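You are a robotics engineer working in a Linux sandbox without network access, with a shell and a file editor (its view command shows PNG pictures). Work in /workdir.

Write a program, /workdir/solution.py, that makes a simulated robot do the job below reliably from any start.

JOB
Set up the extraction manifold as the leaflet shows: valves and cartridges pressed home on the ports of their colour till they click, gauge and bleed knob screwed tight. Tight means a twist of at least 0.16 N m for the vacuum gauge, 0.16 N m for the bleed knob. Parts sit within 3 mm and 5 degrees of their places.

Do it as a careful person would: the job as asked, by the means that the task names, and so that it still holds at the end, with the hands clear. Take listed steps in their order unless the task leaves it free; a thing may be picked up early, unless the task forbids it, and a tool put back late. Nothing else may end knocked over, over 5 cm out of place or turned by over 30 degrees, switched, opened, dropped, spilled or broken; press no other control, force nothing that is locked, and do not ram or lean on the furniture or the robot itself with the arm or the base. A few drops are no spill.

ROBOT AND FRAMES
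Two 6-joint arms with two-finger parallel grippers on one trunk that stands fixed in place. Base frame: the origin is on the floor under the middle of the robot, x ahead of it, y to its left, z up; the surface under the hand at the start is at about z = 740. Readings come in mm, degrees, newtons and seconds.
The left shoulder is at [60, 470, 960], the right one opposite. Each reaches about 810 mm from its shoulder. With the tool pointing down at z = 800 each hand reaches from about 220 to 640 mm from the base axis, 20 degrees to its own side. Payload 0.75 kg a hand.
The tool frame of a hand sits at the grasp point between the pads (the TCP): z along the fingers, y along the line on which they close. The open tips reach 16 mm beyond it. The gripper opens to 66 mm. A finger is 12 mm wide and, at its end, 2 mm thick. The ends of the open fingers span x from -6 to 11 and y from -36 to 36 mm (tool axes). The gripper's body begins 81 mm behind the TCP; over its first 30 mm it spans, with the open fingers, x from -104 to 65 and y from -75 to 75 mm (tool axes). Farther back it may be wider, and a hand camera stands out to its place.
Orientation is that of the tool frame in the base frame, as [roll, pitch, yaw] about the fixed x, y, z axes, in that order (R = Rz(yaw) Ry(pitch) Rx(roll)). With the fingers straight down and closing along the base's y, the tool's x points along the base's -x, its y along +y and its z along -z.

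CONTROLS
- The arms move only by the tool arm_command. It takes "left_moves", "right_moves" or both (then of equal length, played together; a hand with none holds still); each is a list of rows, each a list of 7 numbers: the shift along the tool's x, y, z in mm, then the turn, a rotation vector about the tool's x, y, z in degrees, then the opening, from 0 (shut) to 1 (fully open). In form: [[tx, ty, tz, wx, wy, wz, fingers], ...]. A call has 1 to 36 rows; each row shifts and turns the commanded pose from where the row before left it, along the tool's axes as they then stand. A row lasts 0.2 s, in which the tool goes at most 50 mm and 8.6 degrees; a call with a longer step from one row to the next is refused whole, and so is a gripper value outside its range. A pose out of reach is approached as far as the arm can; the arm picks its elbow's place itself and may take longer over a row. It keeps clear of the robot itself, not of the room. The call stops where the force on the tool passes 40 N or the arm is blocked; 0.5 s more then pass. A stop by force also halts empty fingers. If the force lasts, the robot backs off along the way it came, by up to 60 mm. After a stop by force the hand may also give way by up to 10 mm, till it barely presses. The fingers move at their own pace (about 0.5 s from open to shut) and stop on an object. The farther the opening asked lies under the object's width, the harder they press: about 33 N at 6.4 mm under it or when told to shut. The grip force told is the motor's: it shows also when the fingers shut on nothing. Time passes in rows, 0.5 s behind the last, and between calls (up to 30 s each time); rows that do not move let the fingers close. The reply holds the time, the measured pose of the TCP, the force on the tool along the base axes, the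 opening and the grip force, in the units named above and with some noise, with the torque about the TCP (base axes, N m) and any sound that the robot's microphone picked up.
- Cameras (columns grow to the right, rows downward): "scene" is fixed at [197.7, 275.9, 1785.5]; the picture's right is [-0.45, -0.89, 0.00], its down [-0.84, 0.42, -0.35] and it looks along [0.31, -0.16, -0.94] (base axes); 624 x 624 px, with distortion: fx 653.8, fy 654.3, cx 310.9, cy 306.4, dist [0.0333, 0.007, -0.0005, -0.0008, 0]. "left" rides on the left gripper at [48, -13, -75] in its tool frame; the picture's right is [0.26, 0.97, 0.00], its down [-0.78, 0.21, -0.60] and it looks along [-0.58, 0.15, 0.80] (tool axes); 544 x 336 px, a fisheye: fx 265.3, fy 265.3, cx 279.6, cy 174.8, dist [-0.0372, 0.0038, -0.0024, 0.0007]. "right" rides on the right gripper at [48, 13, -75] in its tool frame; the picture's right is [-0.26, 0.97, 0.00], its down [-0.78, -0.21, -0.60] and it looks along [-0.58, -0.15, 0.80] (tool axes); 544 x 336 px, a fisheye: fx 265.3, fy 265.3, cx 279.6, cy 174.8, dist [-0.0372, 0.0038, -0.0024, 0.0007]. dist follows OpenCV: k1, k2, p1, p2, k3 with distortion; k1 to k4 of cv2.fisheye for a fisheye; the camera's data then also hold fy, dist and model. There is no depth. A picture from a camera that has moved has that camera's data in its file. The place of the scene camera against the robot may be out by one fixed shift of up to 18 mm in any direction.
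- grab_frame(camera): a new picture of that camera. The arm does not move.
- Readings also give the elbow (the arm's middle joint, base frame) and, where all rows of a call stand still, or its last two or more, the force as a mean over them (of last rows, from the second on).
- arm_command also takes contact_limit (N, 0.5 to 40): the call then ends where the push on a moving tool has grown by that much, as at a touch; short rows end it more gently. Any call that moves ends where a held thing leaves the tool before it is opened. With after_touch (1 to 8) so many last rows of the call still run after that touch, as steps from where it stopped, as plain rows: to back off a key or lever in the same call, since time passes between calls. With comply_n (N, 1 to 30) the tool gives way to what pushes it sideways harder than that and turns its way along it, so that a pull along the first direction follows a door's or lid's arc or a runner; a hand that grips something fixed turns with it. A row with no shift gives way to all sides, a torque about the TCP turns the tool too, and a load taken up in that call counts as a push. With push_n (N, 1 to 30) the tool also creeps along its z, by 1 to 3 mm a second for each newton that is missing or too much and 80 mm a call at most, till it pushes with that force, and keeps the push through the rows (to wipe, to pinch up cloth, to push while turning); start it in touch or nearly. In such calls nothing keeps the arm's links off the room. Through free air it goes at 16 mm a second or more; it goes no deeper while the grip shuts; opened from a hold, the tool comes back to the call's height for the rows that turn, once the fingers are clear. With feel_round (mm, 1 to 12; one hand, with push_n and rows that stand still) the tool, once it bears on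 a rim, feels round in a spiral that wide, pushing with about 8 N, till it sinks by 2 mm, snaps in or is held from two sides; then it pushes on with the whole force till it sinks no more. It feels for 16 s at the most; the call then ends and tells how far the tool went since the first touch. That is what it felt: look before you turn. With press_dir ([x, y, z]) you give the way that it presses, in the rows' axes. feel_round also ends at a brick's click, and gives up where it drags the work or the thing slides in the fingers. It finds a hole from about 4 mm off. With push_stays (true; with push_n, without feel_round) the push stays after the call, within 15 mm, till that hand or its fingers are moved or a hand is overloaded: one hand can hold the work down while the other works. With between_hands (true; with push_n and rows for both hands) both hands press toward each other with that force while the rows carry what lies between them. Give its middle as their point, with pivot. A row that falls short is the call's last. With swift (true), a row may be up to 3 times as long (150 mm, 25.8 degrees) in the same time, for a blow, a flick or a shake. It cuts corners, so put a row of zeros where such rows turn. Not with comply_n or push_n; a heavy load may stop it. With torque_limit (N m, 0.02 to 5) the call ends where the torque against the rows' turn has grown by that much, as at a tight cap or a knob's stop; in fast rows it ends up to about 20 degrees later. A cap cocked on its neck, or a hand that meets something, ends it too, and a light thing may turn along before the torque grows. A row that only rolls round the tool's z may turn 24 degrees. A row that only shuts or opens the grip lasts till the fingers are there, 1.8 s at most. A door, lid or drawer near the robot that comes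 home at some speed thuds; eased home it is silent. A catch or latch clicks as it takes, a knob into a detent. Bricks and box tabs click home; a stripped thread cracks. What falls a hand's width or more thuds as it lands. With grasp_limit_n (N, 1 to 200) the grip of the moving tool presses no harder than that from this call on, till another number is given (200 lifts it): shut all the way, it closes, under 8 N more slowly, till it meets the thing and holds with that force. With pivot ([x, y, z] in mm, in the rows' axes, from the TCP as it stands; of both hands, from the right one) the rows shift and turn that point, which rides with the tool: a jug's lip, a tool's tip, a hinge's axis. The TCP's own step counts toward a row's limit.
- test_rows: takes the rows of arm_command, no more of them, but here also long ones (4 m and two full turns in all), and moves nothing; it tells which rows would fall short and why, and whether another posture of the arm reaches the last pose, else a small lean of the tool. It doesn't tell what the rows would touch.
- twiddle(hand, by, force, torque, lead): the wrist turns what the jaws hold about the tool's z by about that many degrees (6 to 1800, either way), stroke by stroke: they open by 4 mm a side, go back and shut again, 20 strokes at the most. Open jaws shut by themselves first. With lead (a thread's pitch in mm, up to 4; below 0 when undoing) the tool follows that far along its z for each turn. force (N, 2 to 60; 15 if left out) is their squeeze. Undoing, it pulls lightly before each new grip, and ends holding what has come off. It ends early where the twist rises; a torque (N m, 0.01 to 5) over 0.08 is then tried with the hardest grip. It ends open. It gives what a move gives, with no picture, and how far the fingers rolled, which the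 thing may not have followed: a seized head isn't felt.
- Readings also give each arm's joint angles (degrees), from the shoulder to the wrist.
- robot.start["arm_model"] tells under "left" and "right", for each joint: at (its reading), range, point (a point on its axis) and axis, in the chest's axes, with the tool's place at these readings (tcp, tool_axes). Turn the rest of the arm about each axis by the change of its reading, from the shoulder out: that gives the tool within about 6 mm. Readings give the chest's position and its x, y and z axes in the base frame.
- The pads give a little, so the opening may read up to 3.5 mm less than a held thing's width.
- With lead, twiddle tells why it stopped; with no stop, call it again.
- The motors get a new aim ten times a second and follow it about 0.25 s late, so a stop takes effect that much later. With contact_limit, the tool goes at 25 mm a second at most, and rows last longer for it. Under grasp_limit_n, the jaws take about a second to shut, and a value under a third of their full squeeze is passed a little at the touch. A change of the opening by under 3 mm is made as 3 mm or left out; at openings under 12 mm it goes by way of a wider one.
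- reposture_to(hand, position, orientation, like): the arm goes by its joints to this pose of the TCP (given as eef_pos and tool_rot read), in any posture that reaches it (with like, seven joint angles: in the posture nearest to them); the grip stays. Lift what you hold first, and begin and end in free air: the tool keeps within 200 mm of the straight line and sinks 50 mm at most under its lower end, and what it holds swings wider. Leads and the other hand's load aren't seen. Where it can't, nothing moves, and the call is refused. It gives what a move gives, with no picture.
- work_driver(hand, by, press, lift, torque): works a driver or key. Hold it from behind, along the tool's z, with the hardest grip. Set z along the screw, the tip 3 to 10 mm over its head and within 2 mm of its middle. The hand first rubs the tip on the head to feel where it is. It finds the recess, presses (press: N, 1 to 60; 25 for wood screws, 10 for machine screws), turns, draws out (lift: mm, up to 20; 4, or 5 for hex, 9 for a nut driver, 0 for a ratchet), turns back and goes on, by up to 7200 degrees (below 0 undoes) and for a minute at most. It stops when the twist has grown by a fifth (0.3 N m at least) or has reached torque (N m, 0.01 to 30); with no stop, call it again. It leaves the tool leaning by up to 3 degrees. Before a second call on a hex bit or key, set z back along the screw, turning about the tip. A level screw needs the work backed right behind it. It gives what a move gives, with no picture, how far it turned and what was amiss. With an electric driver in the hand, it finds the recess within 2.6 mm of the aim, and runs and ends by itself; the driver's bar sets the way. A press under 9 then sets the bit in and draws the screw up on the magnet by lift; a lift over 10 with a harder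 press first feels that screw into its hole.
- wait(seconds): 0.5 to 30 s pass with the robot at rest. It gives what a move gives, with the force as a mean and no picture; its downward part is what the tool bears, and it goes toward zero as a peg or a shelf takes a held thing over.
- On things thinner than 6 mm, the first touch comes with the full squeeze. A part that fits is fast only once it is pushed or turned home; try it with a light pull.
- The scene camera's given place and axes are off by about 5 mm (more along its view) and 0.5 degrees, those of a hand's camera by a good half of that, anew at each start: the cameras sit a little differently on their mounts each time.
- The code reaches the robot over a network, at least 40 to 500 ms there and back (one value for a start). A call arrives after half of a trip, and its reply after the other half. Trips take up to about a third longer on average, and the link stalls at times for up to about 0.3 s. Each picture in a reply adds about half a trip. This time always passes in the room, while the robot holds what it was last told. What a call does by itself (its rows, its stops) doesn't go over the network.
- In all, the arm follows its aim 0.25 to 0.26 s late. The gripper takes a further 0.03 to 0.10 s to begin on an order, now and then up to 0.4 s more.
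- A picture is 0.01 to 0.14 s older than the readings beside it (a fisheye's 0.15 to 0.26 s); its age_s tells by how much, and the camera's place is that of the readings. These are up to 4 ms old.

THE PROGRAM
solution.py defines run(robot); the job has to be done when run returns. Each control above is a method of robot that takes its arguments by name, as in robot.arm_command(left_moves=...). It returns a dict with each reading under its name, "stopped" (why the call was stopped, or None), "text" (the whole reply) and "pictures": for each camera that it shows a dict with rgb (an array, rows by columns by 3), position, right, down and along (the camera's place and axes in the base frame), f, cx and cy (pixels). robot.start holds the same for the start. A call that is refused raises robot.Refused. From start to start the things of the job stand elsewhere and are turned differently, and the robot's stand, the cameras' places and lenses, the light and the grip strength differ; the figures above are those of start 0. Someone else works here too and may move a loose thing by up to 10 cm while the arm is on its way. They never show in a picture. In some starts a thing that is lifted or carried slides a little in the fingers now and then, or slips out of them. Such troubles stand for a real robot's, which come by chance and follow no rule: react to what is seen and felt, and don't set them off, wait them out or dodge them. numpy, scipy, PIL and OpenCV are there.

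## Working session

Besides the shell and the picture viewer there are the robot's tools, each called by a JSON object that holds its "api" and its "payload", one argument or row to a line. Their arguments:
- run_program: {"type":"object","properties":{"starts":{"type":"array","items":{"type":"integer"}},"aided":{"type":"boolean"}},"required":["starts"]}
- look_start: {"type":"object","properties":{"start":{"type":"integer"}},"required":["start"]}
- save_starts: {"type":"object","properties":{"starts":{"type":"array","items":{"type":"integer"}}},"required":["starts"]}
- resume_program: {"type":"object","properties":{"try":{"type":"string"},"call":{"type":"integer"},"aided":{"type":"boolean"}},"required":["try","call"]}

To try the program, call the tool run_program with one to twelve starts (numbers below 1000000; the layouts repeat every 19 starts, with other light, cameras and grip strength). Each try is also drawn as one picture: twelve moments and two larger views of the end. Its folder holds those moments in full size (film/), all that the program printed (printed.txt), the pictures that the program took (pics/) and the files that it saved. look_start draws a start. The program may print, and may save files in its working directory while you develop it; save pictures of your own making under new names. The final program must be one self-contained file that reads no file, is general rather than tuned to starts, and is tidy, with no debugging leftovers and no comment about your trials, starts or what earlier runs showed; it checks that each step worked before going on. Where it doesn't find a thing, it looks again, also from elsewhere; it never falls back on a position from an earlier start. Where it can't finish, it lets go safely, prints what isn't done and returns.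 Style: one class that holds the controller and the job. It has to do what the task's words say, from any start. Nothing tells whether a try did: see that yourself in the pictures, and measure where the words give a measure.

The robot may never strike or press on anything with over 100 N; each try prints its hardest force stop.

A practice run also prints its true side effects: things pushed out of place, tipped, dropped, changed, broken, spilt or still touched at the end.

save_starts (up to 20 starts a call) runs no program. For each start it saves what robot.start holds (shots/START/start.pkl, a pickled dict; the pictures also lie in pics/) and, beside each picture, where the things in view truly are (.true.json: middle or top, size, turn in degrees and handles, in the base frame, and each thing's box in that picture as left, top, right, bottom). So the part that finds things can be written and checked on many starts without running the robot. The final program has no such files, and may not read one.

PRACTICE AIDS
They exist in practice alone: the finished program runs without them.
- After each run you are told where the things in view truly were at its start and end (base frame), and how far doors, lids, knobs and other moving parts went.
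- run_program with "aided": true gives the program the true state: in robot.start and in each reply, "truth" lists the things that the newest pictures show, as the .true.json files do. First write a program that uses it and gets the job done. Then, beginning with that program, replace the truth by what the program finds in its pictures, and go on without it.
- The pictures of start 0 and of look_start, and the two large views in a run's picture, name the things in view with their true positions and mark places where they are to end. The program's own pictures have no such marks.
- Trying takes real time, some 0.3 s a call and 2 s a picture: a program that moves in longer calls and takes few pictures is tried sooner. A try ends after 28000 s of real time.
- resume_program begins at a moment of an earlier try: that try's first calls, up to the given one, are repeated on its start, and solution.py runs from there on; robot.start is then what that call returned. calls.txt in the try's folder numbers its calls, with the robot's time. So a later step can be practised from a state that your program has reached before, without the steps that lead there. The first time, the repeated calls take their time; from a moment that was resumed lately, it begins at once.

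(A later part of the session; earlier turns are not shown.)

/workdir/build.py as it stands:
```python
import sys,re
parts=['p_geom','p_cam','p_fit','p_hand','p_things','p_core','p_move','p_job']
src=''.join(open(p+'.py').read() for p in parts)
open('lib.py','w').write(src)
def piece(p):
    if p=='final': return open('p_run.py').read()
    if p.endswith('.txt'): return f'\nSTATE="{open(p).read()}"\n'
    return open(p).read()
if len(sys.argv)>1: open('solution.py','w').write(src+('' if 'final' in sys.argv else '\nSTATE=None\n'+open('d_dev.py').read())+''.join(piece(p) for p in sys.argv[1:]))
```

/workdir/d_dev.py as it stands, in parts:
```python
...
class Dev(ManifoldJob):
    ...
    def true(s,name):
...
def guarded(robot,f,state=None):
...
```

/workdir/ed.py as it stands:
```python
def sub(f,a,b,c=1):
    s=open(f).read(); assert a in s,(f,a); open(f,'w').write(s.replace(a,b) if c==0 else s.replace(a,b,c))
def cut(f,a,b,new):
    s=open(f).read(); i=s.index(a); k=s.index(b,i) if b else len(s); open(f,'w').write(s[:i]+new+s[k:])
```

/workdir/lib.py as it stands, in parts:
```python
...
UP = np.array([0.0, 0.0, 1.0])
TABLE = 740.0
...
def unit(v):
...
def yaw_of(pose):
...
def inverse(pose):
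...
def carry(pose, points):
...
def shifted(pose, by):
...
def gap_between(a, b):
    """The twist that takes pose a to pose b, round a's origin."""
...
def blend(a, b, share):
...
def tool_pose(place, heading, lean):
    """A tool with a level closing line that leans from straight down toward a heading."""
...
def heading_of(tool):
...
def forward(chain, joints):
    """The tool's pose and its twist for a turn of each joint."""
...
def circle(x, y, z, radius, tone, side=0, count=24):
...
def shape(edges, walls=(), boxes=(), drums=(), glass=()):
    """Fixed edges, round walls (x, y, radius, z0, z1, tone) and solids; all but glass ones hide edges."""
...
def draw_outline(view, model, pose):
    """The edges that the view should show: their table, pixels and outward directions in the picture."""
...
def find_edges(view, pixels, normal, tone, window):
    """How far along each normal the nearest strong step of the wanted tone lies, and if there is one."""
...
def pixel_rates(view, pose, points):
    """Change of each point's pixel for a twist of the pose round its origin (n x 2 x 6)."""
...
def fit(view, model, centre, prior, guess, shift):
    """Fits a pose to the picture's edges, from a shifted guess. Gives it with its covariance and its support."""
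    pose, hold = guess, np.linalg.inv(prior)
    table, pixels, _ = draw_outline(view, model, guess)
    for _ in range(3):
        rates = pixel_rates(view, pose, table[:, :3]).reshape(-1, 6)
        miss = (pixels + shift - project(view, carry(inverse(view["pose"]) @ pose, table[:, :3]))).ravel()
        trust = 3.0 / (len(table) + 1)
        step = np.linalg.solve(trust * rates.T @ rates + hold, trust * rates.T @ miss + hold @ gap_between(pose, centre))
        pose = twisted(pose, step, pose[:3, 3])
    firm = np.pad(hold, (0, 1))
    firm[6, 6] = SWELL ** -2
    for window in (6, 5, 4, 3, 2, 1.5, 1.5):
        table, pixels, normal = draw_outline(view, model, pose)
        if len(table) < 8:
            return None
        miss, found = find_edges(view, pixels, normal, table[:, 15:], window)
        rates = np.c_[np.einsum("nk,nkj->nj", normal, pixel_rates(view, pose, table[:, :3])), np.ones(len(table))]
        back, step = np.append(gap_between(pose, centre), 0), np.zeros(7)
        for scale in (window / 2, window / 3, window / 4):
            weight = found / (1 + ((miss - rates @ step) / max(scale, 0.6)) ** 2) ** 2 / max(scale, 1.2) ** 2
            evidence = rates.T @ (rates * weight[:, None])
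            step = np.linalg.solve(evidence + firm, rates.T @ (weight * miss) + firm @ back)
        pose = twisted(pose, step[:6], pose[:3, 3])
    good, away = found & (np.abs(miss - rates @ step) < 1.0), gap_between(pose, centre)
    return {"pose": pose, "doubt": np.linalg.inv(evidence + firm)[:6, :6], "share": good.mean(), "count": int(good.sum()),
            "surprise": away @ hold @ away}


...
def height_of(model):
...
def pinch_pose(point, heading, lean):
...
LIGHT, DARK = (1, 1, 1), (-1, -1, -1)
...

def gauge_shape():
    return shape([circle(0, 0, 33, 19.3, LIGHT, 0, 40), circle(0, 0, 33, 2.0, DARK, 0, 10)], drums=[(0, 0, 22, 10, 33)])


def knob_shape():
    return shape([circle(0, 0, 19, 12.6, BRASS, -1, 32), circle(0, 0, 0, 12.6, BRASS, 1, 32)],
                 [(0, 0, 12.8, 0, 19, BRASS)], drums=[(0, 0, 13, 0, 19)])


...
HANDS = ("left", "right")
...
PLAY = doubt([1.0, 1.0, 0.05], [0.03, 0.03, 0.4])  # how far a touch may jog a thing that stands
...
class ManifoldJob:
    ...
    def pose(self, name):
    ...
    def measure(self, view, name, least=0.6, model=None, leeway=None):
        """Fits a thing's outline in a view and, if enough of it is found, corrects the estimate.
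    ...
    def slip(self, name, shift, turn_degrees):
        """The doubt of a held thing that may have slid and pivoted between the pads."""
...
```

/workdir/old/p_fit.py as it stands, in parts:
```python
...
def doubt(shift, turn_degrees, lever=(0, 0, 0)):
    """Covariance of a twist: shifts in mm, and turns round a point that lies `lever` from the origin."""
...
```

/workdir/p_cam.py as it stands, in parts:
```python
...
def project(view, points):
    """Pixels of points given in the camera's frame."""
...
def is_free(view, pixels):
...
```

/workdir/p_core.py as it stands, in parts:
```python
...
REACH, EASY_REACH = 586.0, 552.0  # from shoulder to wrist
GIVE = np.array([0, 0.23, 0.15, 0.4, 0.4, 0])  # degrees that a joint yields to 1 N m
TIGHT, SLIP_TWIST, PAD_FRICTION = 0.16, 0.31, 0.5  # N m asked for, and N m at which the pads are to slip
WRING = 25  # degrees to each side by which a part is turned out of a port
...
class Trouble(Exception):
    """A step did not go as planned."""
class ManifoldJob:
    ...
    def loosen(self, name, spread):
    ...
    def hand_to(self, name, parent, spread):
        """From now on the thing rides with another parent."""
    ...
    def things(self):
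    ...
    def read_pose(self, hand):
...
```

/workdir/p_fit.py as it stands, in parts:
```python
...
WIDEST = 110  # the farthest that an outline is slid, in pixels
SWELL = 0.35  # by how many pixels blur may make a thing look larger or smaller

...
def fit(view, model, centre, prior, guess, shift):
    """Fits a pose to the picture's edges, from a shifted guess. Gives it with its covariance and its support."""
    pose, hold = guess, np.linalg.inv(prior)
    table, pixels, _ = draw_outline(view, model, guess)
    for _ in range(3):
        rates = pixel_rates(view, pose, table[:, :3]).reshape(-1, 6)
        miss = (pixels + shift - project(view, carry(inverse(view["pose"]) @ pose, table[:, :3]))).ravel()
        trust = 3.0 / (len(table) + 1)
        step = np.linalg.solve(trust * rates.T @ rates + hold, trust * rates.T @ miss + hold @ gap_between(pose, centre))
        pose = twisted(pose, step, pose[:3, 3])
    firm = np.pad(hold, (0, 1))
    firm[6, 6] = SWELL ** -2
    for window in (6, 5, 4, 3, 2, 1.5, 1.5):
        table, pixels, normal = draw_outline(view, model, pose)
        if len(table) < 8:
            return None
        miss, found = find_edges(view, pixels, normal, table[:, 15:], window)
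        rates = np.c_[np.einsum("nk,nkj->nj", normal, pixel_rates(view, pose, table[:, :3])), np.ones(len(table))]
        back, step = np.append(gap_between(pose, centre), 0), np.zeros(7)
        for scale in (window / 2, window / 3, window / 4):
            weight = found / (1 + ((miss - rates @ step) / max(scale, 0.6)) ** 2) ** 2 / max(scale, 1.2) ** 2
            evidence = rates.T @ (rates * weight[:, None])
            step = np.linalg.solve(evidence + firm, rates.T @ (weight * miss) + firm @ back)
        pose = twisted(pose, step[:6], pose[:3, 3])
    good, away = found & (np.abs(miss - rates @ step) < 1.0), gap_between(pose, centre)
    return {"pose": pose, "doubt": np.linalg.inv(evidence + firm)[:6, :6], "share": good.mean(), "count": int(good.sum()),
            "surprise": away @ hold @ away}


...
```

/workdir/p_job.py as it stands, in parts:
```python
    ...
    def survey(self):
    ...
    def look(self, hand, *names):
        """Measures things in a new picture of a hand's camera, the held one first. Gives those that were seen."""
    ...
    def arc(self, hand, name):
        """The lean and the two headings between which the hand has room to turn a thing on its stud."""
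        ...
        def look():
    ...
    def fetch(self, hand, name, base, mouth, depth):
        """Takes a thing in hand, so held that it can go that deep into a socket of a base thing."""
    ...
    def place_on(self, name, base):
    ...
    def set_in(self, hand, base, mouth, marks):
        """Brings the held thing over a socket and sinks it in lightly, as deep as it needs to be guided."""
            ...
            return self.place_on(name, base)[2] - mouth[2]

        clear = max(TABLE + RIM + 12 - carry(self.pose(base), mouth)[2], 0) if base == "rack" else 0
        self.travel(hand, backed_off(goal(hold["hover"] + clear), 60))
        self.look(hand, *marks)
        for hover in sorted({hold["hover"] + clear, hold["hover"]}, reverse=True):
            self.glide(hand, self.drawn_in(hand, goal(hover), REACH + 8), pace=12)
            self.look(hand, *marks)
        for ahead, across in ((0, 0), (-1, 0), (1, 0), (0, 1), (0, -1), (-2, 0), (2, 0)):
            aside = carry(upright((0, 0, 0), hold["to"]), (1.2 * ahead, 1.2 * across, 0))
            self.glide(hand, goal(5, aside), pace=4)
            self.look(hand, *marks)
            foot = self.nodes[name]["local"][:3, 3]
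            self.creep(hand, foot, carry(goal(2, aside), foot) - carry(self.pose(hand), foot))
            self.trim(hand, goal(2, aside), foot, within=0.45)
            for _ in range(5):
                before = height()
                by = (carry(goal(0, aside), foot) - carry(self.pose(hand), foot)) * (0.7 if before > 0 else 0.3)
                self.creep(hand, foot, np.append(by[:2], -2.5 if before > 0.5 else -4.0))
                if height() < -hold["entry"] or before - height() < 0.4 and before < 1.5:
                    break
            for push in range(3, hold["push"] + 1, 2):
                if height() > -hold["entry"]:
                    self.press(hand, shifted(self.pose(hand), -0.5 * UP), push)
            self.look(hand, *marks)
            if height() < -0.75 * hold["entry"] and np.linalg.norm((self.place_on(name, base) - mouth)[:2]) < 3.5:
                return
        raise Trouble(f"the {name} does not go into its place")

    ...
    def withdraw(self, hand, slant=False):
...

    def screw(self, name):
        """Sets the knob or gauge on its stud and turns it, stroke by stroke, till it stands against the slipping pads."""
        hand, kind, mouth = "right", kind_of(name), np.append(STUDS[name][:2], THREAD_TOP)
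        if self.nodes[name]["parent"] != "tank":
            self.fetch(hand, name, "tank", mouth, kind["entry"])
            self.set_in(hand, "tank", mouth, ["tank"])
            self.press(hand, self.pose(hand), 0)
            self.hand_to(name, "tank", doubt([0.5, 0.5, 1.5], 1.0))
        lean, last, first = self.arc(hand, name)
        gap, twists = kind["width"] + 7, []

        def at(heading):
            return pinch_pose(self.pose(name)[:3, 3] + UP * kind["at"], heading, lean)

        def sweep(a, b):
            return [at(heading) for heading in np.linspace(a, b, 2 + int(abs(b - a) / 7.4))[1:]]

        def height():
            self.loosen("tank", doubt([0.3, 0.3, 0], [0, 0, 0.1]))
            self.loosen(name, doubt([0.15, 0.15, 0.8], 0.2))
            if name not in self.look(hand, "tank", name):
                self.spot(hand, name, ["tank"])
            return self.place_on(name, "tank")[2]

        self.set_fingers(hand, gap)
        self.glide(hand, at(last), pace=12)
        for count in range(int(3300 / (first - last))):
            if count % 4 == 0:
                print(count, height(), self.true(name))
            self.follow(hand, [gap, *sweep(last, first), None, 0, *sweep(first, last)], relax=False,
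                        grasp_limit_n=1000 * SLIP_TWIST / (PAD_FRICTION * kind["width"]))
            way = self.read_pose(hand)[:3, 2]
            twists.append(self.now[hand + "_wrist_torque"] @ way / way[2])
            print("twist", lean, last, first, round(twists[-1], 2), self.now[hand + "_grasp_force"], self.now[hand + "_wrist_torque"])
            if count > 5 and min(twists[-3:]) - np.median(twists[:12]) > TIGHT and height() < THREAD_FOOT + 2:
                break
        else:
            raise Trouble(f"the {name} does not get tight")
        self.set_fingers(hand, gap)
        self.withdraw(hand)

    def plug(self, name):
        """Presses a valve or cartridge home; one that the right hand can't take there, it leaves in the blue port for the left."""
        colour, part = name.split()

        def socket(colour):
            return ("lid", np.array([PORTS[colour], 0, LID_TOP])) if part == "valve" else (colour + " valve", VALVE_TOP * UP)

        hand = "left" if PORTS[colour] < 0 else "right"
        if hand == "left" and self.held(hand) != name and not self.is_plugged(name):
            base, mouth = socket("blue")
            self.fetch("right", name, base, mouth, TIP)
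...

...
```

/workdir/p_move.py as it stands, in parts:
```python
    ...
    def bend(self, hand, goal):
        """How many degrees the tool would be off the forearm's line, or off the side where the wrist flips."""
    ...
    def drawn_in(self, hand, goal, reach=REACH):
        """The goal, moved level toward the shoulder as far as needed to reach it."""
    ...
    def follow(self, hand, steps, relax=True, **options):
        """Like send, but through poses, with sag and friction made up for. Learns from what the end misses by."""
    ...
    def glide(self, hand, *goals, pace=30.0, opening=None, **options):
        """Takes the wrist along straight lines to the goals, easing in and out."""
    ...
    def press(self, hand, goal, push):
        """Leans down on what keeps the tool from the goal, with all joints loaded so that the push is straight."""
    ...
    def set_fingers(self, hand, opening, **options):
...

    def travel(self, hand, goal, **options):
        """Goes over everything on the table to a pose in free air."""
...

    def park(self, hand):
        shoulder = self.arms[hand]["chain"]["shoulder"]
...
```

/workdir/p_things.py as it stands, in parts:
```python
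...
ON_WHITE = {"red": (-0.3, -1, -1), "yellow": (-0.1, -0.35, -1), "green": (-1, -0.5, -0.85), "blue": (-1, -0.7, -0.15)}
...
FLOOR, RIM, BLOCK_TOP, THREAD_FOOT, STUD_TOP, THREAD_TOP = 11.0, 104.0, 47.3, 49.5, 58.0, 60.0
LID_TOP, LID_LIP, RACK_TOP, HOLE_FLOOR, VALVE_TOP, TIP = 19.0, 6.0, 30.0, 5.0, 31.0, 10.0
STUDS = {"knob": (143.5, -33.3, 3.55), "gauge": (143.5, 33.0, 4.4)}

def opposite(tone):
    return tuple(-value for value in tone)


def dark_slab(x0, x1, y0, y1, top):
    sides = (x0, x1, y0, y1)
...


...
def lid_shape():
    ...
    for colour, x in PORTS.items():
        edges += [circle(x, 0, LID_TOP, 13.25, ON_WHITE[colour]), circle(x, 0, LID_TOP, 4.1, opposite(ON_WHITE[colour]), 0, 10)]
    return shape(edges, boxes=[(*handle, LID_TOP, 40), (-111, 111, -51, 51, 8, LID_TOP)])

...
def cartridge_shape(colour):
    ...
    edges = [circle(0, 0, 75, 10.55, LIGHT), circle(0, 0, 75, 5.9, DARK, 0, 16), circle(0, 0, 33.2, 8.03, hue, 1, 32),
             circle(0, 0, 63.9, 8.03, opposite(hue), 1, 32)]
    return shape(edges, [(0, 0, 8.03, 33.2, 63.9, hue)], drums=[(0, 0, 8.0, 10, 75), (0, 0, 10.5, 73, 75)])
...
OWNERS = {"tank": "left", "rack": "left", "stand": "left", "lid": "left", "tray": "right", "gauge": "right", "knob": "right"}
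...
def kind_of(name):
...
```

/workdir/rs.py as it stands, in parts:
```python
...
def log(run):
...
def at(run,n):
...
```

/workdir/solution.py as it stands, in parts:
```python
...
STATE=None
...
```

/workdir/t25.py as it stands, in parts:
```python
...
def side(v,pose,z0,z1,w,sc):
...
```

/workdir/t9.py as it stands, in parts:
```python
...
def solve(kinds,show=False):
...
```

View /workdir/v/a.png

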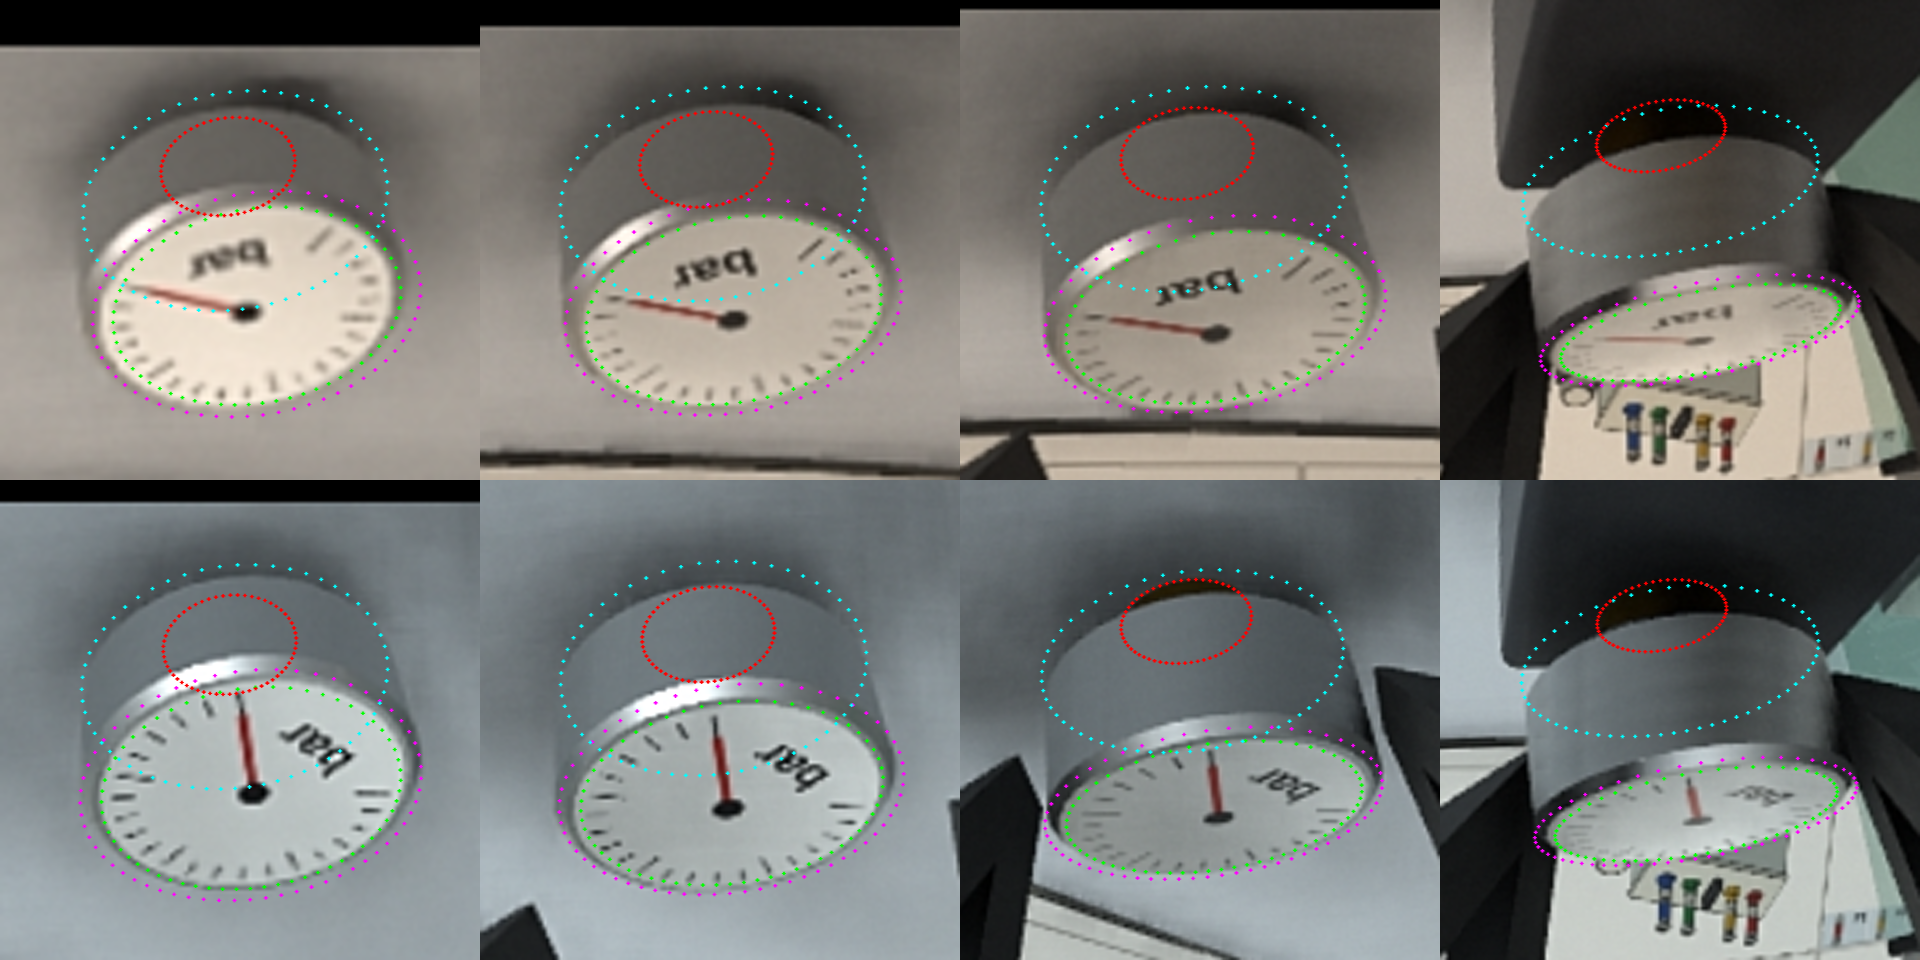

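```bash
cd /workdir && cat > t35.py <<'E'
from rs import *
S=[]
for run,ns in (('033_start1',[128,130,132,472,482,492,502,514,529]),('032',[369,371,373,403,413,423,433])):
    for n in ns:
        j,v,x=at(run,n)
        if j.nodes['gauge']['parent']=='tank': j.measure(v,'tank')
        v['pose']=j.pose(v['camera']); g=j.pose('gauge'); 
        if j.nodes['gauge']['parent']=='tank': g[:3,:3]=np.eye(3)
        S.append([run,n,v,g,np.zeros(3)])
P=dict(dr=19.3,hz=33.,hr=2.,rz=14.,fr=20.5); keys=list(P)
def parts(P): return dict(near=circle(0,0,33,P['dr'],LIGHT,0,60),hub=circle(0,0,P['hz'],P['hr'],DARK,0,16),rim=circle(0,0,P['rz'],22,LIGHT,0,60))
def pts(P,v,g):
    eye=carry(inverse(g),v['pose'][:3,3]); e=unit(eye[:2]); p=parts(P); out=[]
    for k,t in p.items():
        c=unit(t[:,:2])@e
        if k=='near': out+=[('near',t[c>-.3]),('far',t[c<-.6])]
        elif k=='rim': out.append((k,t[c>.5]))
        else: out.append((k,t))
    return out
for it,win in enumerate((4,3,2,2,1.5)):
    A=[];b=[];W=[]; N=len(keys)+3*len(S); st={}
    for i,(run,n,v,g,d) in enumerate(S):
        G=shifted(g,d); base=pts(P,v,G); tc=inverse(v['pose'])@G
        for a,(k,t) in enumerate(base):
            px=project(v,carry(tc,t[:,:3])); al=project(v,carry(tc,t[:,:3]+.2*t[:,3:6])); ou=project(v,carry(tc,t[:,:3]+.2*t[:,6:9]))
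            nm=unit((al-px)[:,::-1]*[1,-1]); nm*=np.sign((nm*(ou-px)).sum(1))[:,None]
            miss,f=find_edges(v,px,nm,t[:,15:],win); f&=is_free(v,px)
            st[i,k]=(np.median(miss[f]) if f.any() else 9,f.mean())
            if k=='far': continue
            J=np.zeros((len(t),N))
            for c,key in enumerate(keys):
                t2=pts({**P,key:P[key]+.1},v,G)[a][1]; J[:,c]=((project(v,carry(tc,t2[:,:3]))-px)*nm).sum(1)/.1
            J[:,len(keys)+3*i:len(keys)+3*i+3]=np.einsum('nk,nkj->nj',nm,pixel_rates(v,G,t[:,:3]))[:,:3]
            A.append(J[f]); b.append(miss[f]); W.append(1/(1+(miss[f]/(win/2))**2)**2)
        J=np.zeros((3,N)); J[:,len(keys)+3*i:len(keys)+3*i+3]=np.diag([.7,.7,2.5]); A.append(J); b.append(-d*[.7,.7,2.5]); W.append(np.ones(3))
    A=np.vstack(A); b=np.concatenate(b); W=np.concatenate(W); s=np.linalg.solve(A.T@(A*W[:,None])+1e-3*np.eye(N),A.T@(W*b))
    for c,k in enumerate(keys): P[k]+=s[c]
    for i,x in enumerate(S): x[4]=x[4]+s[len(keys)+3*i:len(keys)+3*i+3]
    print({k:round(v,2) for k,v in P.items()})
for i,x in enumerate(S):
    e=carry(inverse(x[3]),x[2]['pose'][:3,3])-[0,0,33]; print(x[0],x[1],x[4],'elev',round(np.degrees(np.arcsin(unit(e)[2]))),round(np.linalg.norm(e)),*[f"{k} {st[i,k][0]:.2f}/{st[i,k][1]:.1f}" for k in('near','far','hub','rim')])
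E
python3 t35.py
```

```text
{'dr': np.float64(19.46), 'hz': np.float64(32.96), 'hr': np.float64(1.9), 'rz': np.float64(14.4), 'fr': np.float64(20.5)}
{'dr': np.float64(19.47), 'hz': np.float64(33.0), 'hr': np.float64(1.91), 'rz': np.float64(14.54), 'fr': np.float64(20.5)}
{'dr': np.float64(19.45), 'hz': np.float64(32.99), 'hr': np.float64(1.91), 'rz': np.float64(14.53), 'fr': np.float64(20.5)}
{'dr': np.float64(19.44), 'hz': np.float64(32.98), 'hr': np.float64(1.92), 'rz': np.float64(14.51), 'fr': np.float64(20.5)}
{'dr': np.float64(19.44), 'hz': np.float64(32.94), 'hr': np.float64(1.92), 'rz': np.float64(14.44), 'fr': np.float64(20.5)}
033_start1 128 [-0.22 -0.3   0.25] elev 39 131 near 0.05/1.0 far 0.10/1.0 hub -0.14/1.0 rim 0.09/0.9
033_start1 130 [0.63 0.08 0.31] elev 34 107 near 0.08/0.7 far 0.69/1.0 hub -0.03/1.0 rim 0.03/1.0
033_start1 132 [-0.09 -0.04 -0.32] elev 22 95 near -0.33/0.6 far 0.16/0.8 hub -0.06/1.0 rim 0.04/0.9
033_start1 472 [-0.91  0.33 -0.55] elev 17 95 near 0.55/0.6 far -0.54/0.8 hub 0.11/0.8 rim 0.26/0.8
033_start1 482 [ 0.12  0.74 -0.41] elev 17 97 near 0.13/0.8 far 0.08/0.8 hub -0.02/1.0 rim -0.07/0.8
033_start1 492 [-0.15  0.56 -0.61] elev 17 96 near 0.13/0.7 far 0.09/0.9 hub 0.04/1.0 rim -0.10/0.8
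033_start1 502 [-1.25  0.37 -0.35] elev 17 97 near 0.14/0.6 far -0.05/0.8 hub 0.07/1.0 rim 0.08/0.8
033_start1 514 [-0.01  0.11  0.13] elev 16 96 near 0.07/0.9 far 0.19/0.8 hub 0.14/1.0 rim -0.06/0.8
033_start1 529 [-0.1   0.21  0.3 ] elev 17 97 near 0.10/0.6 far 0.30/0.8 hub 0.22/1.0 rim 0.00/0.8
032 369 [-0.76 -0.72  0.14] elev 43 128 near 0.05/1.0 far -0.16/1.0 hub 0.03/1.0 rim 0.07/0.9
032 371 [ 0.65 -0.25  0.37] elev 36 107 near 0.01/1.0 far -0.20/1.0 hub -0.01/1.0 rim 0.12/0.9
032 373 [-0.59 -0.22  0.26] elev 24 93 near -0.18/0.8 far -0.75/0.4 hub -0.08/1.0 rim 0.17/0.9
032 403 [-0.32  0.12 -0.36] elev 17 95 near -0.06/0.6 far -0.21/0.9 hub 0.03/1.0 rim -0.03/0.8
032 413 [-0.15 -0.   -0.53] elev 16 95 near -0.15/0.6 far 0.08/0.9 hub 0.10/1.0 rim -0.02/0.9
032 423 [ 0.05 -0.06 -0.4 ] elev 16 94 near -0.15/0.6 far -0.02/1.0 hub 0.02/1.0 rim -0.01/0.8
032 433 [-0.1   0.11 -0.08] elev 16 94 near -0.13/0.6 far 0.14/0.9 hub 0.11/1.0 rim -0.00/0.8
```

```bash
cd /workdir && python3 - <<'E'
from ed import *
cut('p_things.py','def gauge_shape','def knob_shape','''def gauge_shape():
    edges = [circle(0, 0, 33, 19.45, LIGHT, 0, 40), circle(0, 0, 33, 1.9, DARK, 0, 10), circle(0, 0, 14.45, 22, LIGHT, 1, 32)]
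    return shape(edges, drums=[(0, 0, 22, 14.5, 33)])


''')
E
python3 build.py; cat > t36.py <<'E'
from rs import *
import lib
def plain(v):
    rgb=v['rgb'].astype(np.float32); L=rgb.mean(2); p=(L>np.percentile(L,60))&(np.ptp(rgb,axis=2)<.35*L)&(L<250); return rgb/np.median(rgb[p],0)
for run,n in (('033_start2',22),('033_start2',35),('033_start1',22),('033_start1',24),('033_start1',26),('032',290),('032',292)):
  if not any(x['n']==n for x in log(run)['shots']): print('no',run,n); continue
  for boost in (1,0):
    for sw in (.35,.7):
        j,v,x=at(run,n); lib.SWELL=sw
        if not boost: v['image']=plain(v).astype(np.float32)
        got=[]; keep=lib.locate
        def spy(*a): got.append(keep(*a)); return got[-1]
        lib.locate=spy; ok=j.measure(v,'knob',leeway=2*PLAY); lib.locate=keep; f=got[-1]
        t,px,nm=draw_outline(v,j.shapes['knob'],f['pose']); m,fo=find_edges(v,px,nm,t[:,15:],3)
        print(run,n,boost,sw,ok,round(f['share'],2),'mean miss',round(m[fo].mean(),2),f['pose'][:3,3])
j,v,x=at('033_start2',22); print(v['rgb'][65,246:260].T, v['rgb'][65,284:296].T,sep='\n')
E
python3 t36.py
```

```text
033_start2 22 1 0.35 False 0.48 mean miss -1.14 [ 656.2  -325.44  739.59]
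033_start2 22 1 0.7 True 0.9 mean miss -1.13 [ 655.76 -325.98  739.07]
033_start2 22 0 0.35 True 0.92 mean miss -0.79 [ 656.1  -326.08  738.65]
033_start2 22 0 0.7 True 0.92 mean miss -0.87 [ 655.73 -326.13  739.22]
033_start2 35 1 0.35 False 0.52 mean miss -1.19 [ 655.08 -324.86  739.53]
033_start2 35 1 0.7 True 0.92 mean miss -1.18 [ 654.61 -325.34  739.02]
033_start2 35 0 0.35 True 0.9 mean miss -0.83 [ 654.88 -325.44  738.61]
033_start2 35 0 0.7 True 0.94 mean miss -0.92 [ 654.52 -325.49  739.12]
no 033_start1 22
no 033_start1 24
no 033_start1 26Traceback (most recent call last):
  File "/workdir/t36.py", line 14, in <module>
    t,px,nm=draw_outline(v,j.shapes['knob'],f['pose']); m,fo=find_edges(v,px,nm,t[:,15:],3)
                                            ~^^^^^^^^
TypeError: 'NoneType' object is not subscriptable
```

```bash
cd /workdir && sed -i 's/"surprise": away @ hold @ away}/"surprise": away @ hold @ away, "swell": step[6]}/' p_fit.py && python3 build.py && cat > t37.py <<'E'
from rs import *
import lib,collections
lib.SWELL=1.5
def prep(v,g,boost):
    rgb=v['rgb'].astype(np.float32); L=rgb.mean(2); p=(L>np.percentile(L,60))&(np.ptp(rgb,axis=2)<.35*L)&(L<250); im=(rgb/np.median(rgb[p],0))**g
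    L=im.mean(2,keepdims=True)
    return (L+(im-L)*.6/L.clip(.3,.6) if boost else im).astype(np.float32)
for run in ('033_start2','033_start1','032'):
  res=collections.defaultdict(list)
  for x in log(run)['shots']:
    if x['view']['camera'].startswith('scene'): continue
    for name in [i[0] for i in x['items'] if i[0] not in HANDS]:
      key=name.split()[-1] if 'vial' not in name else 'vial'
      if len(res[key])>=6 or (run=='032' and x['n']%3): continue
      row=[]
      for g,b in ((1,1),(1,0),(2.2,0)):
        j,v,_=at(run,x['n']); v['image']=prep(v,g,b); got=[]; keep=lib.locate
        def spy(*a): got.append(keep(*a)); return got[-1]
        lib.locate=spy; j.measure(v,name,leeway=j.slip(name,2.,4.) if j.nodes[name]['parent'] in HANDS else 2*PLAY); lib.locate=keep; f=got[-1]
        row+=[f['swell'],f['share']] if f else [np.nan]*2
      res[key].append(row)
  for k,r in res.items(): print(run,k,len(r),np.nanmedian(r,0))
E
time python3 t37.py
```

```text
033_start2 tank 6 [-0.    0.93 -0.04  0.96  0.2   0.79]
033_start2 knob 4 [-1.08  0.92 -0.76  0.94  0.19  0.92]
033_start1 tank 6 [0.09 0.94 0.04 0.95 0.22 0.84]
033_start1 knob 6 [-0.14  0.99  0.07  0.92  0.51  0.68]
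033_start1 gauge 6 [0.   0.76 0.   0.76 0.06 0.77]
032 stand 4 [0.06 0.82 0.06 0.82 0.15 0.78]
032 vial 5 [0.02 0.8  0.02 0.8  0.16 0.78]
032 tank 6 [ 0.03  0.88 -0.13  0.88 -0.14  0.8 ]
032 rack 3 [-0.43  0.84 -0.43  0.84 -0.49  0.83]
032 knob 5 [-0.17  0.91 -0.2   0.96  0.45  0.82]
032 gauge 6 [-0.04  0.77 -0.04  0.77  0.09  0.77]
032 lid 6 [0.05 0.84 0.05 0.85 0.11 0.81]
032 tray 6 [-0.09  0.97  0.01  0.96  0.09  0.65]
032 valve 6 [-0.25  0.91 -0.07  0.95  0.36  0.86]
032 cartridge 6 [-0.13  0.95 -0.09  0.97  0.09  0.47]
real	0m51.471s
user	0m49.928s
sys	0m1.736s
```

```bash
cd /workdir && python3 t23.py 033_start1 86 97 | cut -c1-250; python3 t23.py 033_start1 50 62 | cut -c1-250;  python3 t23.py 033_start1 508 528 | cut -c1-250
```

```text
86 arm_command 9 sum [  6.   -0.7 -64.6   0.    0.1  -0.1] {} t 327.5 [473.8, -93.3, 909.6] [178.6, 26.6, -164.6] F [3.8, 5.3, 1.1] T [-0.12, 0.13, -0.05] q [46.6, 29.1, 0.0, 81.3, -16.7, 47.0, 39.9] 66.0 None
87 arm_command 8 sum [-2.4  0.9 62.2  0.1  0.1 -0.6] {} t 332.4 [503.0, -85.0, 858.0] [179.2, 26.5, -163.9] F [1.7, 3.0, 0.1] T [-0.19, 0.07, -0.05] q [45.0, 38.2, 0.0, 75.9, -17.3, 43.3, 39.0] 38.2 None
89 arm_command 13 sum [15.8  0.8 43.6 -0.   0.  -0. ] {} t 336.2 [508.5, -82.9, 814.1] [179.1, 26.5, -164.2] F [-3.6, -4.7, 1.1] T [0.21, -0.16, 0.13] q [44.7, 43.3, 0.0, 75.6, -18.8, 38.8, 41.1] 37.9 None
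91 arm_command 30 sum [ 5.1 -1.5  9.4  1.1  2.  -0.7] {'grasp_limit_n': 10} t 343.6 [505.8, -82.4, 809.0] [178.9, 26.5, -164.1] F [-8.6, -8.4, 1.8] T [0.21, -0.09, 0.07] q [44.9, 43.4, 0.0, 76.4, -18.9, 37.7, 41.4] 31.9 None
92 arm_command 30 sum [-1.9 -2.3  0.4  0.8  1.3 -0.5] {'grasp_limit_n': 10} t 350.5 [506.7, -81.9, 809.2] [179.3, 26.4, -163.7] F [-9.3, -10.9, 1.3] T [0.23, -0.15, 0.08] q [44.9, 43.7, 0.0, 75.8, -18.9, 38.3, 41.0] 31.7 None
93 arm_command 30 sum [-1.5 -2.5  0.3  0.7  1.2 -0.3] {'grasp_limit_n': 10} t 357.2 [506.5, -81.5, 809.6] [178.9, 26.3, -164.1] F [-8.7, -10.6, 1.7] T [0.28, -0.08, 0.08] q [44.8, 43.7, 0.0, 75.8, -18.5, 38.2, 41.0] 31.9 None
94 arm_command 30 sum [-1.5 -2.6  0.4  0.8  1.2 -0.5] {'grasp_limit_n': 10} t 364.0 [506.3, -82.0, 809.0] [179.1, 26.2, -163.9] F [-8.9, -10.2, 2.0] T [0.26, -0.06, 0.09] q [44.8, 43.7, 0.0, 75.7, -18.6, 38.4, 40.9] 31.9 None
96 arm_command 30 sum [-1.8 -2.7  0.4  0.7  1.2 -0.4] {'grasp_limit_n': 10} t 372.0 [506.9, -82.7, 808.3] [179.7, 26.1, -163.1] F [-8.4, -10.2, 1.7] T [0.26, -0.04, 0.17] q [44.8, 43.9, 0.0, 75.5, -18.8, 38.6, 40.2] 25.7 None
97 arm_command 30 sum [-1.7 -2.3  0.   0.6  1.1 -0.1] {'grasp_limit_n': 10} t 379.1 [506.5, -83.0, 808.9] [179.3, 26.1, -163.2] F [-9.0, -10.2, 0.1] T [0.2, -0.11, 0.22] q [44.7, 43.6, 0.0, 76.0, -18.4, 38.2, 40.0] 25.7 None
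50 arm_command 30 sum [ 1.9 -2.8  7.9  1.   1.6 -0.2] {'grasp_limit_n': 23.846153846153847} t 127.1 [503.4, -82.5, 817.2] [179.6, 25.8, -164.4] F [-15.6, -14.0, 5.0] T [0.39, 0.06, 0.04] q [45.2, 42.7, 0.0, 75.7, -18.8, 40.2, 41.6] 25.2 None
51 arm_command 30 sum [-1.7 -1.9  1.2  0.6  1.1 -0.6] {'grasp_limit_n': 23.846153846153847} t 134.3 [504.5, -82.3, 816.9] [179.3, 26.0, -164.2] F [-16.1, -13.8, 3.7] T [0.39, 0.04, 0.02] q [45.0, 42.8, 0.0, 75.8, -18.5, 39.6, 41.1] 25.2 None
52 arm_command 30 sum [-1.4 -1.8  0.8  0.7  1.2 -0.6] {'grasp_limit_n': 23.846153846153847} t 141.6 [504.9, -82.4, 816.7] [179.4, 26.3, -164.0] F [-13.6, -13.2, 2.2] T [0.34, 0.09, 0.07] q [45.0, 42.7, 0.0, 76.0, -18.9, 39.2, 41.2] 25.2 None
53 arm_command 30 sum [-1.4 -1.8  0.7  0.7  1.3 -0.5] {'grasp_limit_n': 23.846153846153847} t 149.0 [506.1, -82.1, 816.8] [179.3, 26.4, -163.5] F [-11.6, -12.7, 2.9] T [0.4, 0.04, 0.04] q [44.9, 42.8, 0.0, 75.9, -18.6, 39.0, 40.4] 25.2 None
55 arm_command 30 sum [-1.7 -2.6  1.3  0.7  1.3 -0.2] {'grasp_limit_n': 23.846153846153847} t 157.0 [505.6, -82.4, 816.7] [179.4, 26.2, -164.0] F [-12.0, -11.7, 2.1] T [0.41, 0.06, 0.06] q [45.0, 42.8, 0.0, 75.8, -18.7, 39.4, 41.0] 25.2 None
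56 arm_command 30 sum [-1.4 -2.   0.9  0.6  1.2 -0.5] {'grasp_limit_n': 23.846153846153847} t 164.3 [506.2, -82.4, 816.4] [179.4, 26.2, -163.9] F [-12.7, -12.8, 1.7] T [0.39, 0.05, 0.08] q [44.9, 42.9, 0.0, 75.7, -18.8, 39.3, 40.9] 25.2 None
57 arm_command 30 sum [-1.3 -2.   0.7  0.7  1.2 -0.4] {'grasp_limit_n': 23.846153846153847} t 171.7 [506.5, -82.4, 816.7] [179.4, 26.4, -163.5] F [-10.4, -10.7, 0.9] T [0.35, -0.03, 0.05] q [44.9, 42.8, 0.0, 75.9, -18.6, 39.0, 40.4] 25.2 None
58 arm_command 30 sum [-1.1 -2.   0.7  0.7  1.3 -0.3] {'grasp_limit_n': 23.846153846153847} t 178.7 [506.6, -82.4, 816.7] [179.4, 26.1, -163.5] F [-10.5, -10.0, 1.9] T [0.36, 0.05, 0.02] q [44.8, 42.9, 0.0, 75.6, -18.3, 39.3, 40.1] 25.2 None
60 arm_command 30 sum [-0.9 -2.2  1.8  0.7  1.1 -0.3] {'grasp_limit_n': 23.846153846153847} t 186.6 [506.9, -82.3, 815.0] [179.5, 26.3, -163.9] F [-10.2, -11.4, 1.7] T [0.35, 0.01, 0.08] q [44.9, 43.1, 0.0, 75.5, -18.9, 39.3, 41.0] 25.2 None
61 arm_command 30 sum [-1.2 -2.1  0.5  0.6  1.2 -0.4] {'grasp_limit_n': 23.846153846153847} t 193.6 [507.1, -82.3, 815.2] [179.4, 26.3, -163.9] F [-10.2, -10.4, 1.7] T [0.43, 0.04, 0.05] q [44.8, 43.1, 0.0, 75.5, -18.7, 39.2, 40.7] 25.2 None
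62 arm_command 30 sum [-1.1 -2.   0.5  0.6  1.2 -0.4] {'grasp_limit_n': 23.846153846153847} t 200.9 [506.7, -82.8, 814.2] [179.4, 26.6, -163.6] F [-12.2, -10.9, 2.4] T [0.4, -0.04, 0.12] q [44.9, 43.0, 0.0, 76.1, -19.1, 38.5, 41.0] 25.2 None
508 arm_command 13 sum [21.  -0.7 40.3  0.1 -0.2 -0.2] {} t 1122.3 [566.3, -84.8, 822.2] [177.7, 38.2, -155.0] F [0.0, -0.9, -0.9] T [0.02, -0.02, 0.02] q [39.3, 45.2, 0.0, 74.9, -16.9, 23.2, 26.8] 55.4 None
510 arm_command 20 sum [ 7.2 -0.5  8.3  0.9  1.5 -0.8] {'grasp_limit_n': 10} t 1127.8 [564.8, -84.8, 818.7] [177.9, 37.7, -154.4] F [-9.0, -8.0, 1.7] T [0.17, -0.07, 0.01] q [39.3, 45.4, 0.0, 74.9, -16.3, 23.2, 25.9] 51.4 None
511 arm_command 20 sum [-1.3 -1.7  0.2  0.8  0.4 -0.6] {'grasp_limit_n': 10} t 1132.5 [565.6, -85.1, 820.7] [178.0, 38.0, -154.7] F [-9.2, -9.3, 1.5] T [0.21, -0.08, 0.03] q [39.4, 45.3, 0.0, 74.9, -17.0, 23.2, 26.8] 51.4 None
512 arm_command 20 sum [-0.7 -1.6  0.6  0.7  0.5 -0.6] {'grasp_limit_n': 10} t 1137.2 [565.0, -85.3, 820.4] [178.1, 38.1, -154.7] F [-8.9, -9.2, 1.5] T [0.16, -0.09, 0.05] q [39.4, 45.2, 0.0, 75.3, -17.5, 23.0, 27.3] 51.4 None
513 arm_command 20 sum [-0.9 -1.6  0.7  0.7  0.6 -0.6] {'grasp_limit_n': 10} t 1142.0 [565.4, -85.9, 818.3] [177.9, 37.9, -154.7] F [-8.6, -8.5, 2.1] T [0.16, -0.08, 0.06] q [39.3, 45.4, 0.0, 75.2, -17.0, 22.9, 26.7] 51.4 None
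515 arm_command 20 sum [-1.5 -1.4 -0.   0.8  0.5 -0.6] {'grasp_limit_n': 9} t 1147.9 [565.6, -85.8, 820.9] [178.4, 38.4, -154.2] F [-10.8, -9.2, 2.4] T [0.26, -0.05, 0.17] q [39.4, 45.1, 0.0, 75.4, -17.9, 22.7, 27.3] 43.2 None
516 arm_command 20 sum [-0.8 -1.4  0.8  0.7  0.7 -0.4] {'grasp_limit_n': 9} t 1153.5 [566.1, -85.5, 821.4] [178.4, 38.3, -154.3] F [-7.7, -7.8, 0.8] T [0.28, -0.08, 0.2] q [39.4, 45.1, 0.0, 75.2, -17.9, 22.9, 27.3] 43.2 None
517 arm_command 20 sum [-0.5 -1.5  0.8  0.7  0.6 -0.4] {'grasp_limit_n': 9} t 1159.0 [566.4, -85.0, 820.1] [178.2, 37.7, -154.4] F [-11.1, -11.1, 2.2] T [0.23, -0.09, 0.19] q [39.3, 45.5, 0.0, 74.5, -16.5, 23.7, 26.0] 43.2 None
518 arm_command 20 sum [-0.6 -1.5  0.2  0.7  0.4 -0.5] {'grasp_limit_n': 9} t 1164.6 [566.2, -85.3, 821.0] [178.5, 38.2, -154.2] F [-9.4, -8.7, 1.8] T [0.28, -0.06, 0.24] q [39.4, 45.3, 0.0, 74.9, -17.7, 23.2, 27.1] 43.2 None
520 arm_command 20 sum [-0.3 -1.6  0.7  0.6  0.6 -0.4] {'grasp_limit_n': 14} t 1170.5 [566.0, -85.4, 821.2] [178.5, 38.4, -154.1] F [-8.3, -9.9, 2.0] T [0.25, -0.09, 0.36] q [39.4, 45.2, 0.0, 75.2, -18.0, 22.9, 27.2] 43.2 None
521 arm_command 20 sum [-0.4 -1.5  0.8  0.7  0.7 -0.4] {'grasp_limit_n': 14} t 1175.8 [564.6, -86.0, 820.2] [178.3, 38.2, -154.1] F [-9.1, -10.6, 2.7] T [0.29, -0.09, 0.42] q [39.3, 45.0, 0.0, 75.7, -17.4, 22.5, 26.7] 43.2 None
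522 arm_command 20 sum [-1.1 -1.6  0.9  0.8  0.6 -0.4] {'grasp_limit_n': 14} t 1181.5 [564.9, -85.7, 819.8] [178.2, 37.9, -154.5] F [-11.9, -10.5, 3.0] T [0.18, -0.1, 0.23] q [39.4, 45.2, 0.0, 75.2, -17.4, 23.2, 27.0] 43.2 None
523 arm_command 20 sum [-1.1 -1.6  0.6  0.7  0.5 -0.5] {'grasp_limit_n': 14} t 1187.2 [564.9, -85.7, 819.0] [178.2, 37.9, -154.8] F [-12.0, -9.8, 2.0] T [0.17, -0.08, 0.28] q [39.4, 45.3, 0.0, 75.2, -17.8, 23.2, 27.6] 43.0 None
525 arm_command 20 sum [-0.2 -1.1 -0.4  0.7  0.5 -0.6] {'grasp_limit_n': 19} t 1192.9 [563.7, -86.6, 820.5] [178.3, 38.0, -154.0] F [-8.2, -9.5, 2.5] T [0.29, -0.08, 0.55] q [39.3, 44.8, 0.0, 75.9, -17.2, 22.7, 26.5] 43.0 None
526 arm_command 20 sum [-0.9 -1.3  0.9  0.8  0.5 -0.4] {'grasp_limit_n': 19} t 1198.2 [564.9, -85.8, 819.9] [178.4, 38.0, -154.3] F [-10.7, -10.3, 2.6] T [0.33, -0.08, 0.52] q [39.4, 45.2, 0.0, 75.2, -17.5, 23.2, 27.0] 43.0 None
527 arm_command 20 sum [-0.7 -1.4  0.3  0.7  0.5 -0.4] {'grasp_limit_n': 19} t 1203.6 [564.5, -86.1, 820.6] [178.3, 38.1, -154.0] F [-9.4, -7.4, 2.4] T [0.29, -0.07, 0.6] q [39.3, 45.0, 0.0, 75.6, -17.1, 22.8, 26.4] 43.0 None
528 arm_command 20 sum [-0.6 -1.3  0.7  0.8  0.5 -0.4] {'grasp_limit_n': 19} t 1209.0 [564.0, -86.5, 821.1] [178.3, 38.2, -154.3] F [-8.8, -8.2, 1.6] T [0.33, -0.07, 0.61] q [39.4, 44.8, 0.0, 75.8, -17.6, 22.7, 27.1] 43.0 None
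```

```bash
cd /workdir && python3 - <<'E'
from ed import *
sub('p_fit.py','SWELL = 0.35  # by how many pixels blur may make a thing look larger or smaller','SWELL = np.array([0.3, 0.75])  # by how many pixels blur may make a grey or a coloured thing look larger or smaller')
sub('p_fit.py','''    firm = np.pad(hold, (0, 1))
    firm[6, 6] = SWELL ** -2
''','''    firm = np.pad(hold, (0, 2)) + np.diag(np.r_[np.zeros(6), SWELL ** -2])
''')
sub('p_fit.py','''        rates = np.c_[np.einsum("nk,nkj->nj", normal, pixel_rates(view, pose, table[:, :3])), np.ones(len(table))]
        back, step = np.append(gap_between(pose, centre), 0), np.zeros(7)
''','''        grey = np.ptp(table[:, 15:], axis=1) == 0
        rates = np.c_[np.einsum("nk,nkj->nj", normal, pixel_rates(view, pose, table[:, :3])), grey, ~grey]
        back, step = np.pad(gap_between(pose, centre), (0, 2)), np.zeros(8)
''')
sub('p_fit.py',', "swell": step[6]}','}')
cut('p_things.py','def opposite','def dark_slab','''def inside_out(edges):
    """The same edges with the tone on their other side."""
    return edges * np.repeat([1, 1, -1, 1, 1, 1], 3)


''')
sub('p_things.py','circle(x, 0, LID_TOP, 4.1, opposite(ON_WHITE[colour]), 0, 10)]','inside_out(circle(x, 0, LID_TOP, 4.1, ON_WHITE[colour], 0, 10))]')
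sub('p_things.py','circle(0, 0, 63.9, 8.03, opposite(hue), 1, 32)]','inside_out(circle(0, 0, 63.9, 8.03, hue, 1, 32))]')
sub('p_core.py','TIGHT, SLIP_TWIST, PAD_FRICTION = 0.16, 0.31, 0.5','TIGHT, SLIP_TWIST, PAD_FRICTION = 0.16, 0.42, 0.5')
cut('p_job.py','    def screw(','    def plug(','''    def screw(self, name):
        """Sets the knob or gauge on its stud and turns it, stroke by stroke, till it stands against the slipping pads."""
        hand, kind, mouth = "right", kind_of(name), np.append(STUDS[name][:2], THREAD_TOP)
        if self.nodes[name]["parent"] != "tank":
            self.fetch(hand, name, "tank", mouth, kind["entry"])
            self.set_in(hand, "tank", mouth, ["tank"])
            self.press(hand, self.pose(hand), 0)
            self.hand_to(name, "tank", doubt([0.5, 0.5, 1.5], 1.0))
        lean, last, first = self.arc(hand, name)
        gap, grip = kind["width"] + 7, 1000 * SLIP_TWIST / (PAD_FRICTION * kind["width"])

        def at(heading):
            return pinch_pose(self.pose(name)[:3, 3] + UP * kind["at"], heading, lean)

        def sweep(a, b):
            return [at(heading) for heading in np.linspace(a, b, 2 + int(abs(b - a) / 7.4))[1:]]

        def stroke(squeeze):
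            """Goes back open and turns forward. Gives the twist at the end, as the last joint feels it."""
            stopped = self.follow(hand, [gap, *sweep(last, first), None, 0 if squeeze else gap, *sweep(first, last)],
                                  relax=False, grasp_limit_n=squeeze or grip)
            way = self.read_pose(hand)[:3, 2]
            return [] if stopped else [self.now[hand + "_wrist_torque"] @ way / way[2]]

        def height():
            self.loosen("tank", doubt([0.3, 0.3, 0], [0, 0, 0.1]))
            self.loosen(name, doubt([0.1, 0.1, 0.8], 0.2))
            if name not in self.look(hand, "tank", name):
                self.look(hand, "tank", name)
            return self.place_on(name, "tank")[2] - THREAD_FOOT

        self.set_fingers(hand, gap)
        self.follow(hand, sweep(heading_of(self.pose(hand)), first))
        height()
        self.follow(hand, sweep(first, last))
        idle = np.mean(stroke(0) + stroke(0) + stroke(0) or 0)
        for _ in range(int(900 / (first - last))):
            left = height()
            twists = sum((stroke(grip if left < 1.5 else 12) for _ in range(4)), [])
            print(name, round(left, 1), round(grip), round(idle, 2), np.round(twists - idle, 2).tolist(), self.true(name))
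            if left < 1.5 and len(twists) > 2 and np.median(twists[-3:]) - idle > 1.4 * TIGHT:
                break
            grip *= 1.2 if left < 0.3 else 1
        else:
            raise Trouble(f"the {name} does not get tight")
        self.set_fingers(hand, gap)
        self.withdraw(hand)

''')
sub('p_job.py','np.linalg.norm((self.place_on(name, base) - mouth)[:2]) < 3.5:','np.linalg.norm((self.place_on(name, base) - mouth)[:2]) < 6:')
sub('p_job.py','((0, 0), (-1, 0), (1, 0), (0, 1), (0, -1), (-2, 0), (2, 0))','((0, 0), (-1, 0), (1, 0), (0, 1), (0, -1), (-2, 0), (2, 0), (-3, 0), (3, 0))')
cut('p_move.py','    def travel(','    def park(','''    def route(self, hand, goal):
        """The poses through which the hand, and what it holds, goes over everything on the table."""
        start, held = self.pose(hand), self.held(hand)
        top = max([TABLE + RIM] + [self.pose(name)[2, 3] + height_of(self.shapes[name]) for name in self.things() if name != held])
        level = top + 30 + (start[2, 3] - self.pose(held)[2, 3] if held else 20)
        ends = [shifted(pose, UP * max(level - pose[2, 3], 0)) for pose in (start, goal)]
        ways = [self.drawn_in(hand, end, EASY_REACH) for end, pose in zip(ends, (start, goal)) if pose[2, 3] < level - 5]
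        if np.linalg.norm((goal - start)[:2, 3]) < 50:
            ways = []
        if min(self.bend(hand, blend(*ends, share)) for share in np.linspace(0.1, 0.9, 9)) < 10:
            middle = blend(*ends, 0.5)
            ways = [self.drawn_in(hand, pose) for pose in (ends[0], tool_pose(middle[:3, 3], heading_of(middle), 0), ends[1])]
        return [*ways, self.drawn_in(hand, goal)]

    def travel(self, hand, goal, **options):
        """Goes to a pose in free air; more slowly with a heavy load, or after a stop."""
        heavy = self.held(hand) and kind_of(self.held(hand))["weight"] > 3
        for pace in (12, 8, 6) if heavy else (30, 12, 6):
            if not self.glide(hand, *self.route(hand, goal), pace=pace, **options):
                return
        raise Trouble(f"the {hand} arm was stopped on its way")

''')
E
cat > x17.py <<'E'
def job(j):
    try: j.survey()
    except Trouble as t: print(t)
    for n in OWNERS:
        if n in j.nodes: print('FOUND',n,j.pose(n)[:3,3],round(yaw_of(j.pose(n))),j.true(n))
def run(robot): guarded(robot,job,STATE)
E
python3 build.py x17.py
```

```text
(no output)
```

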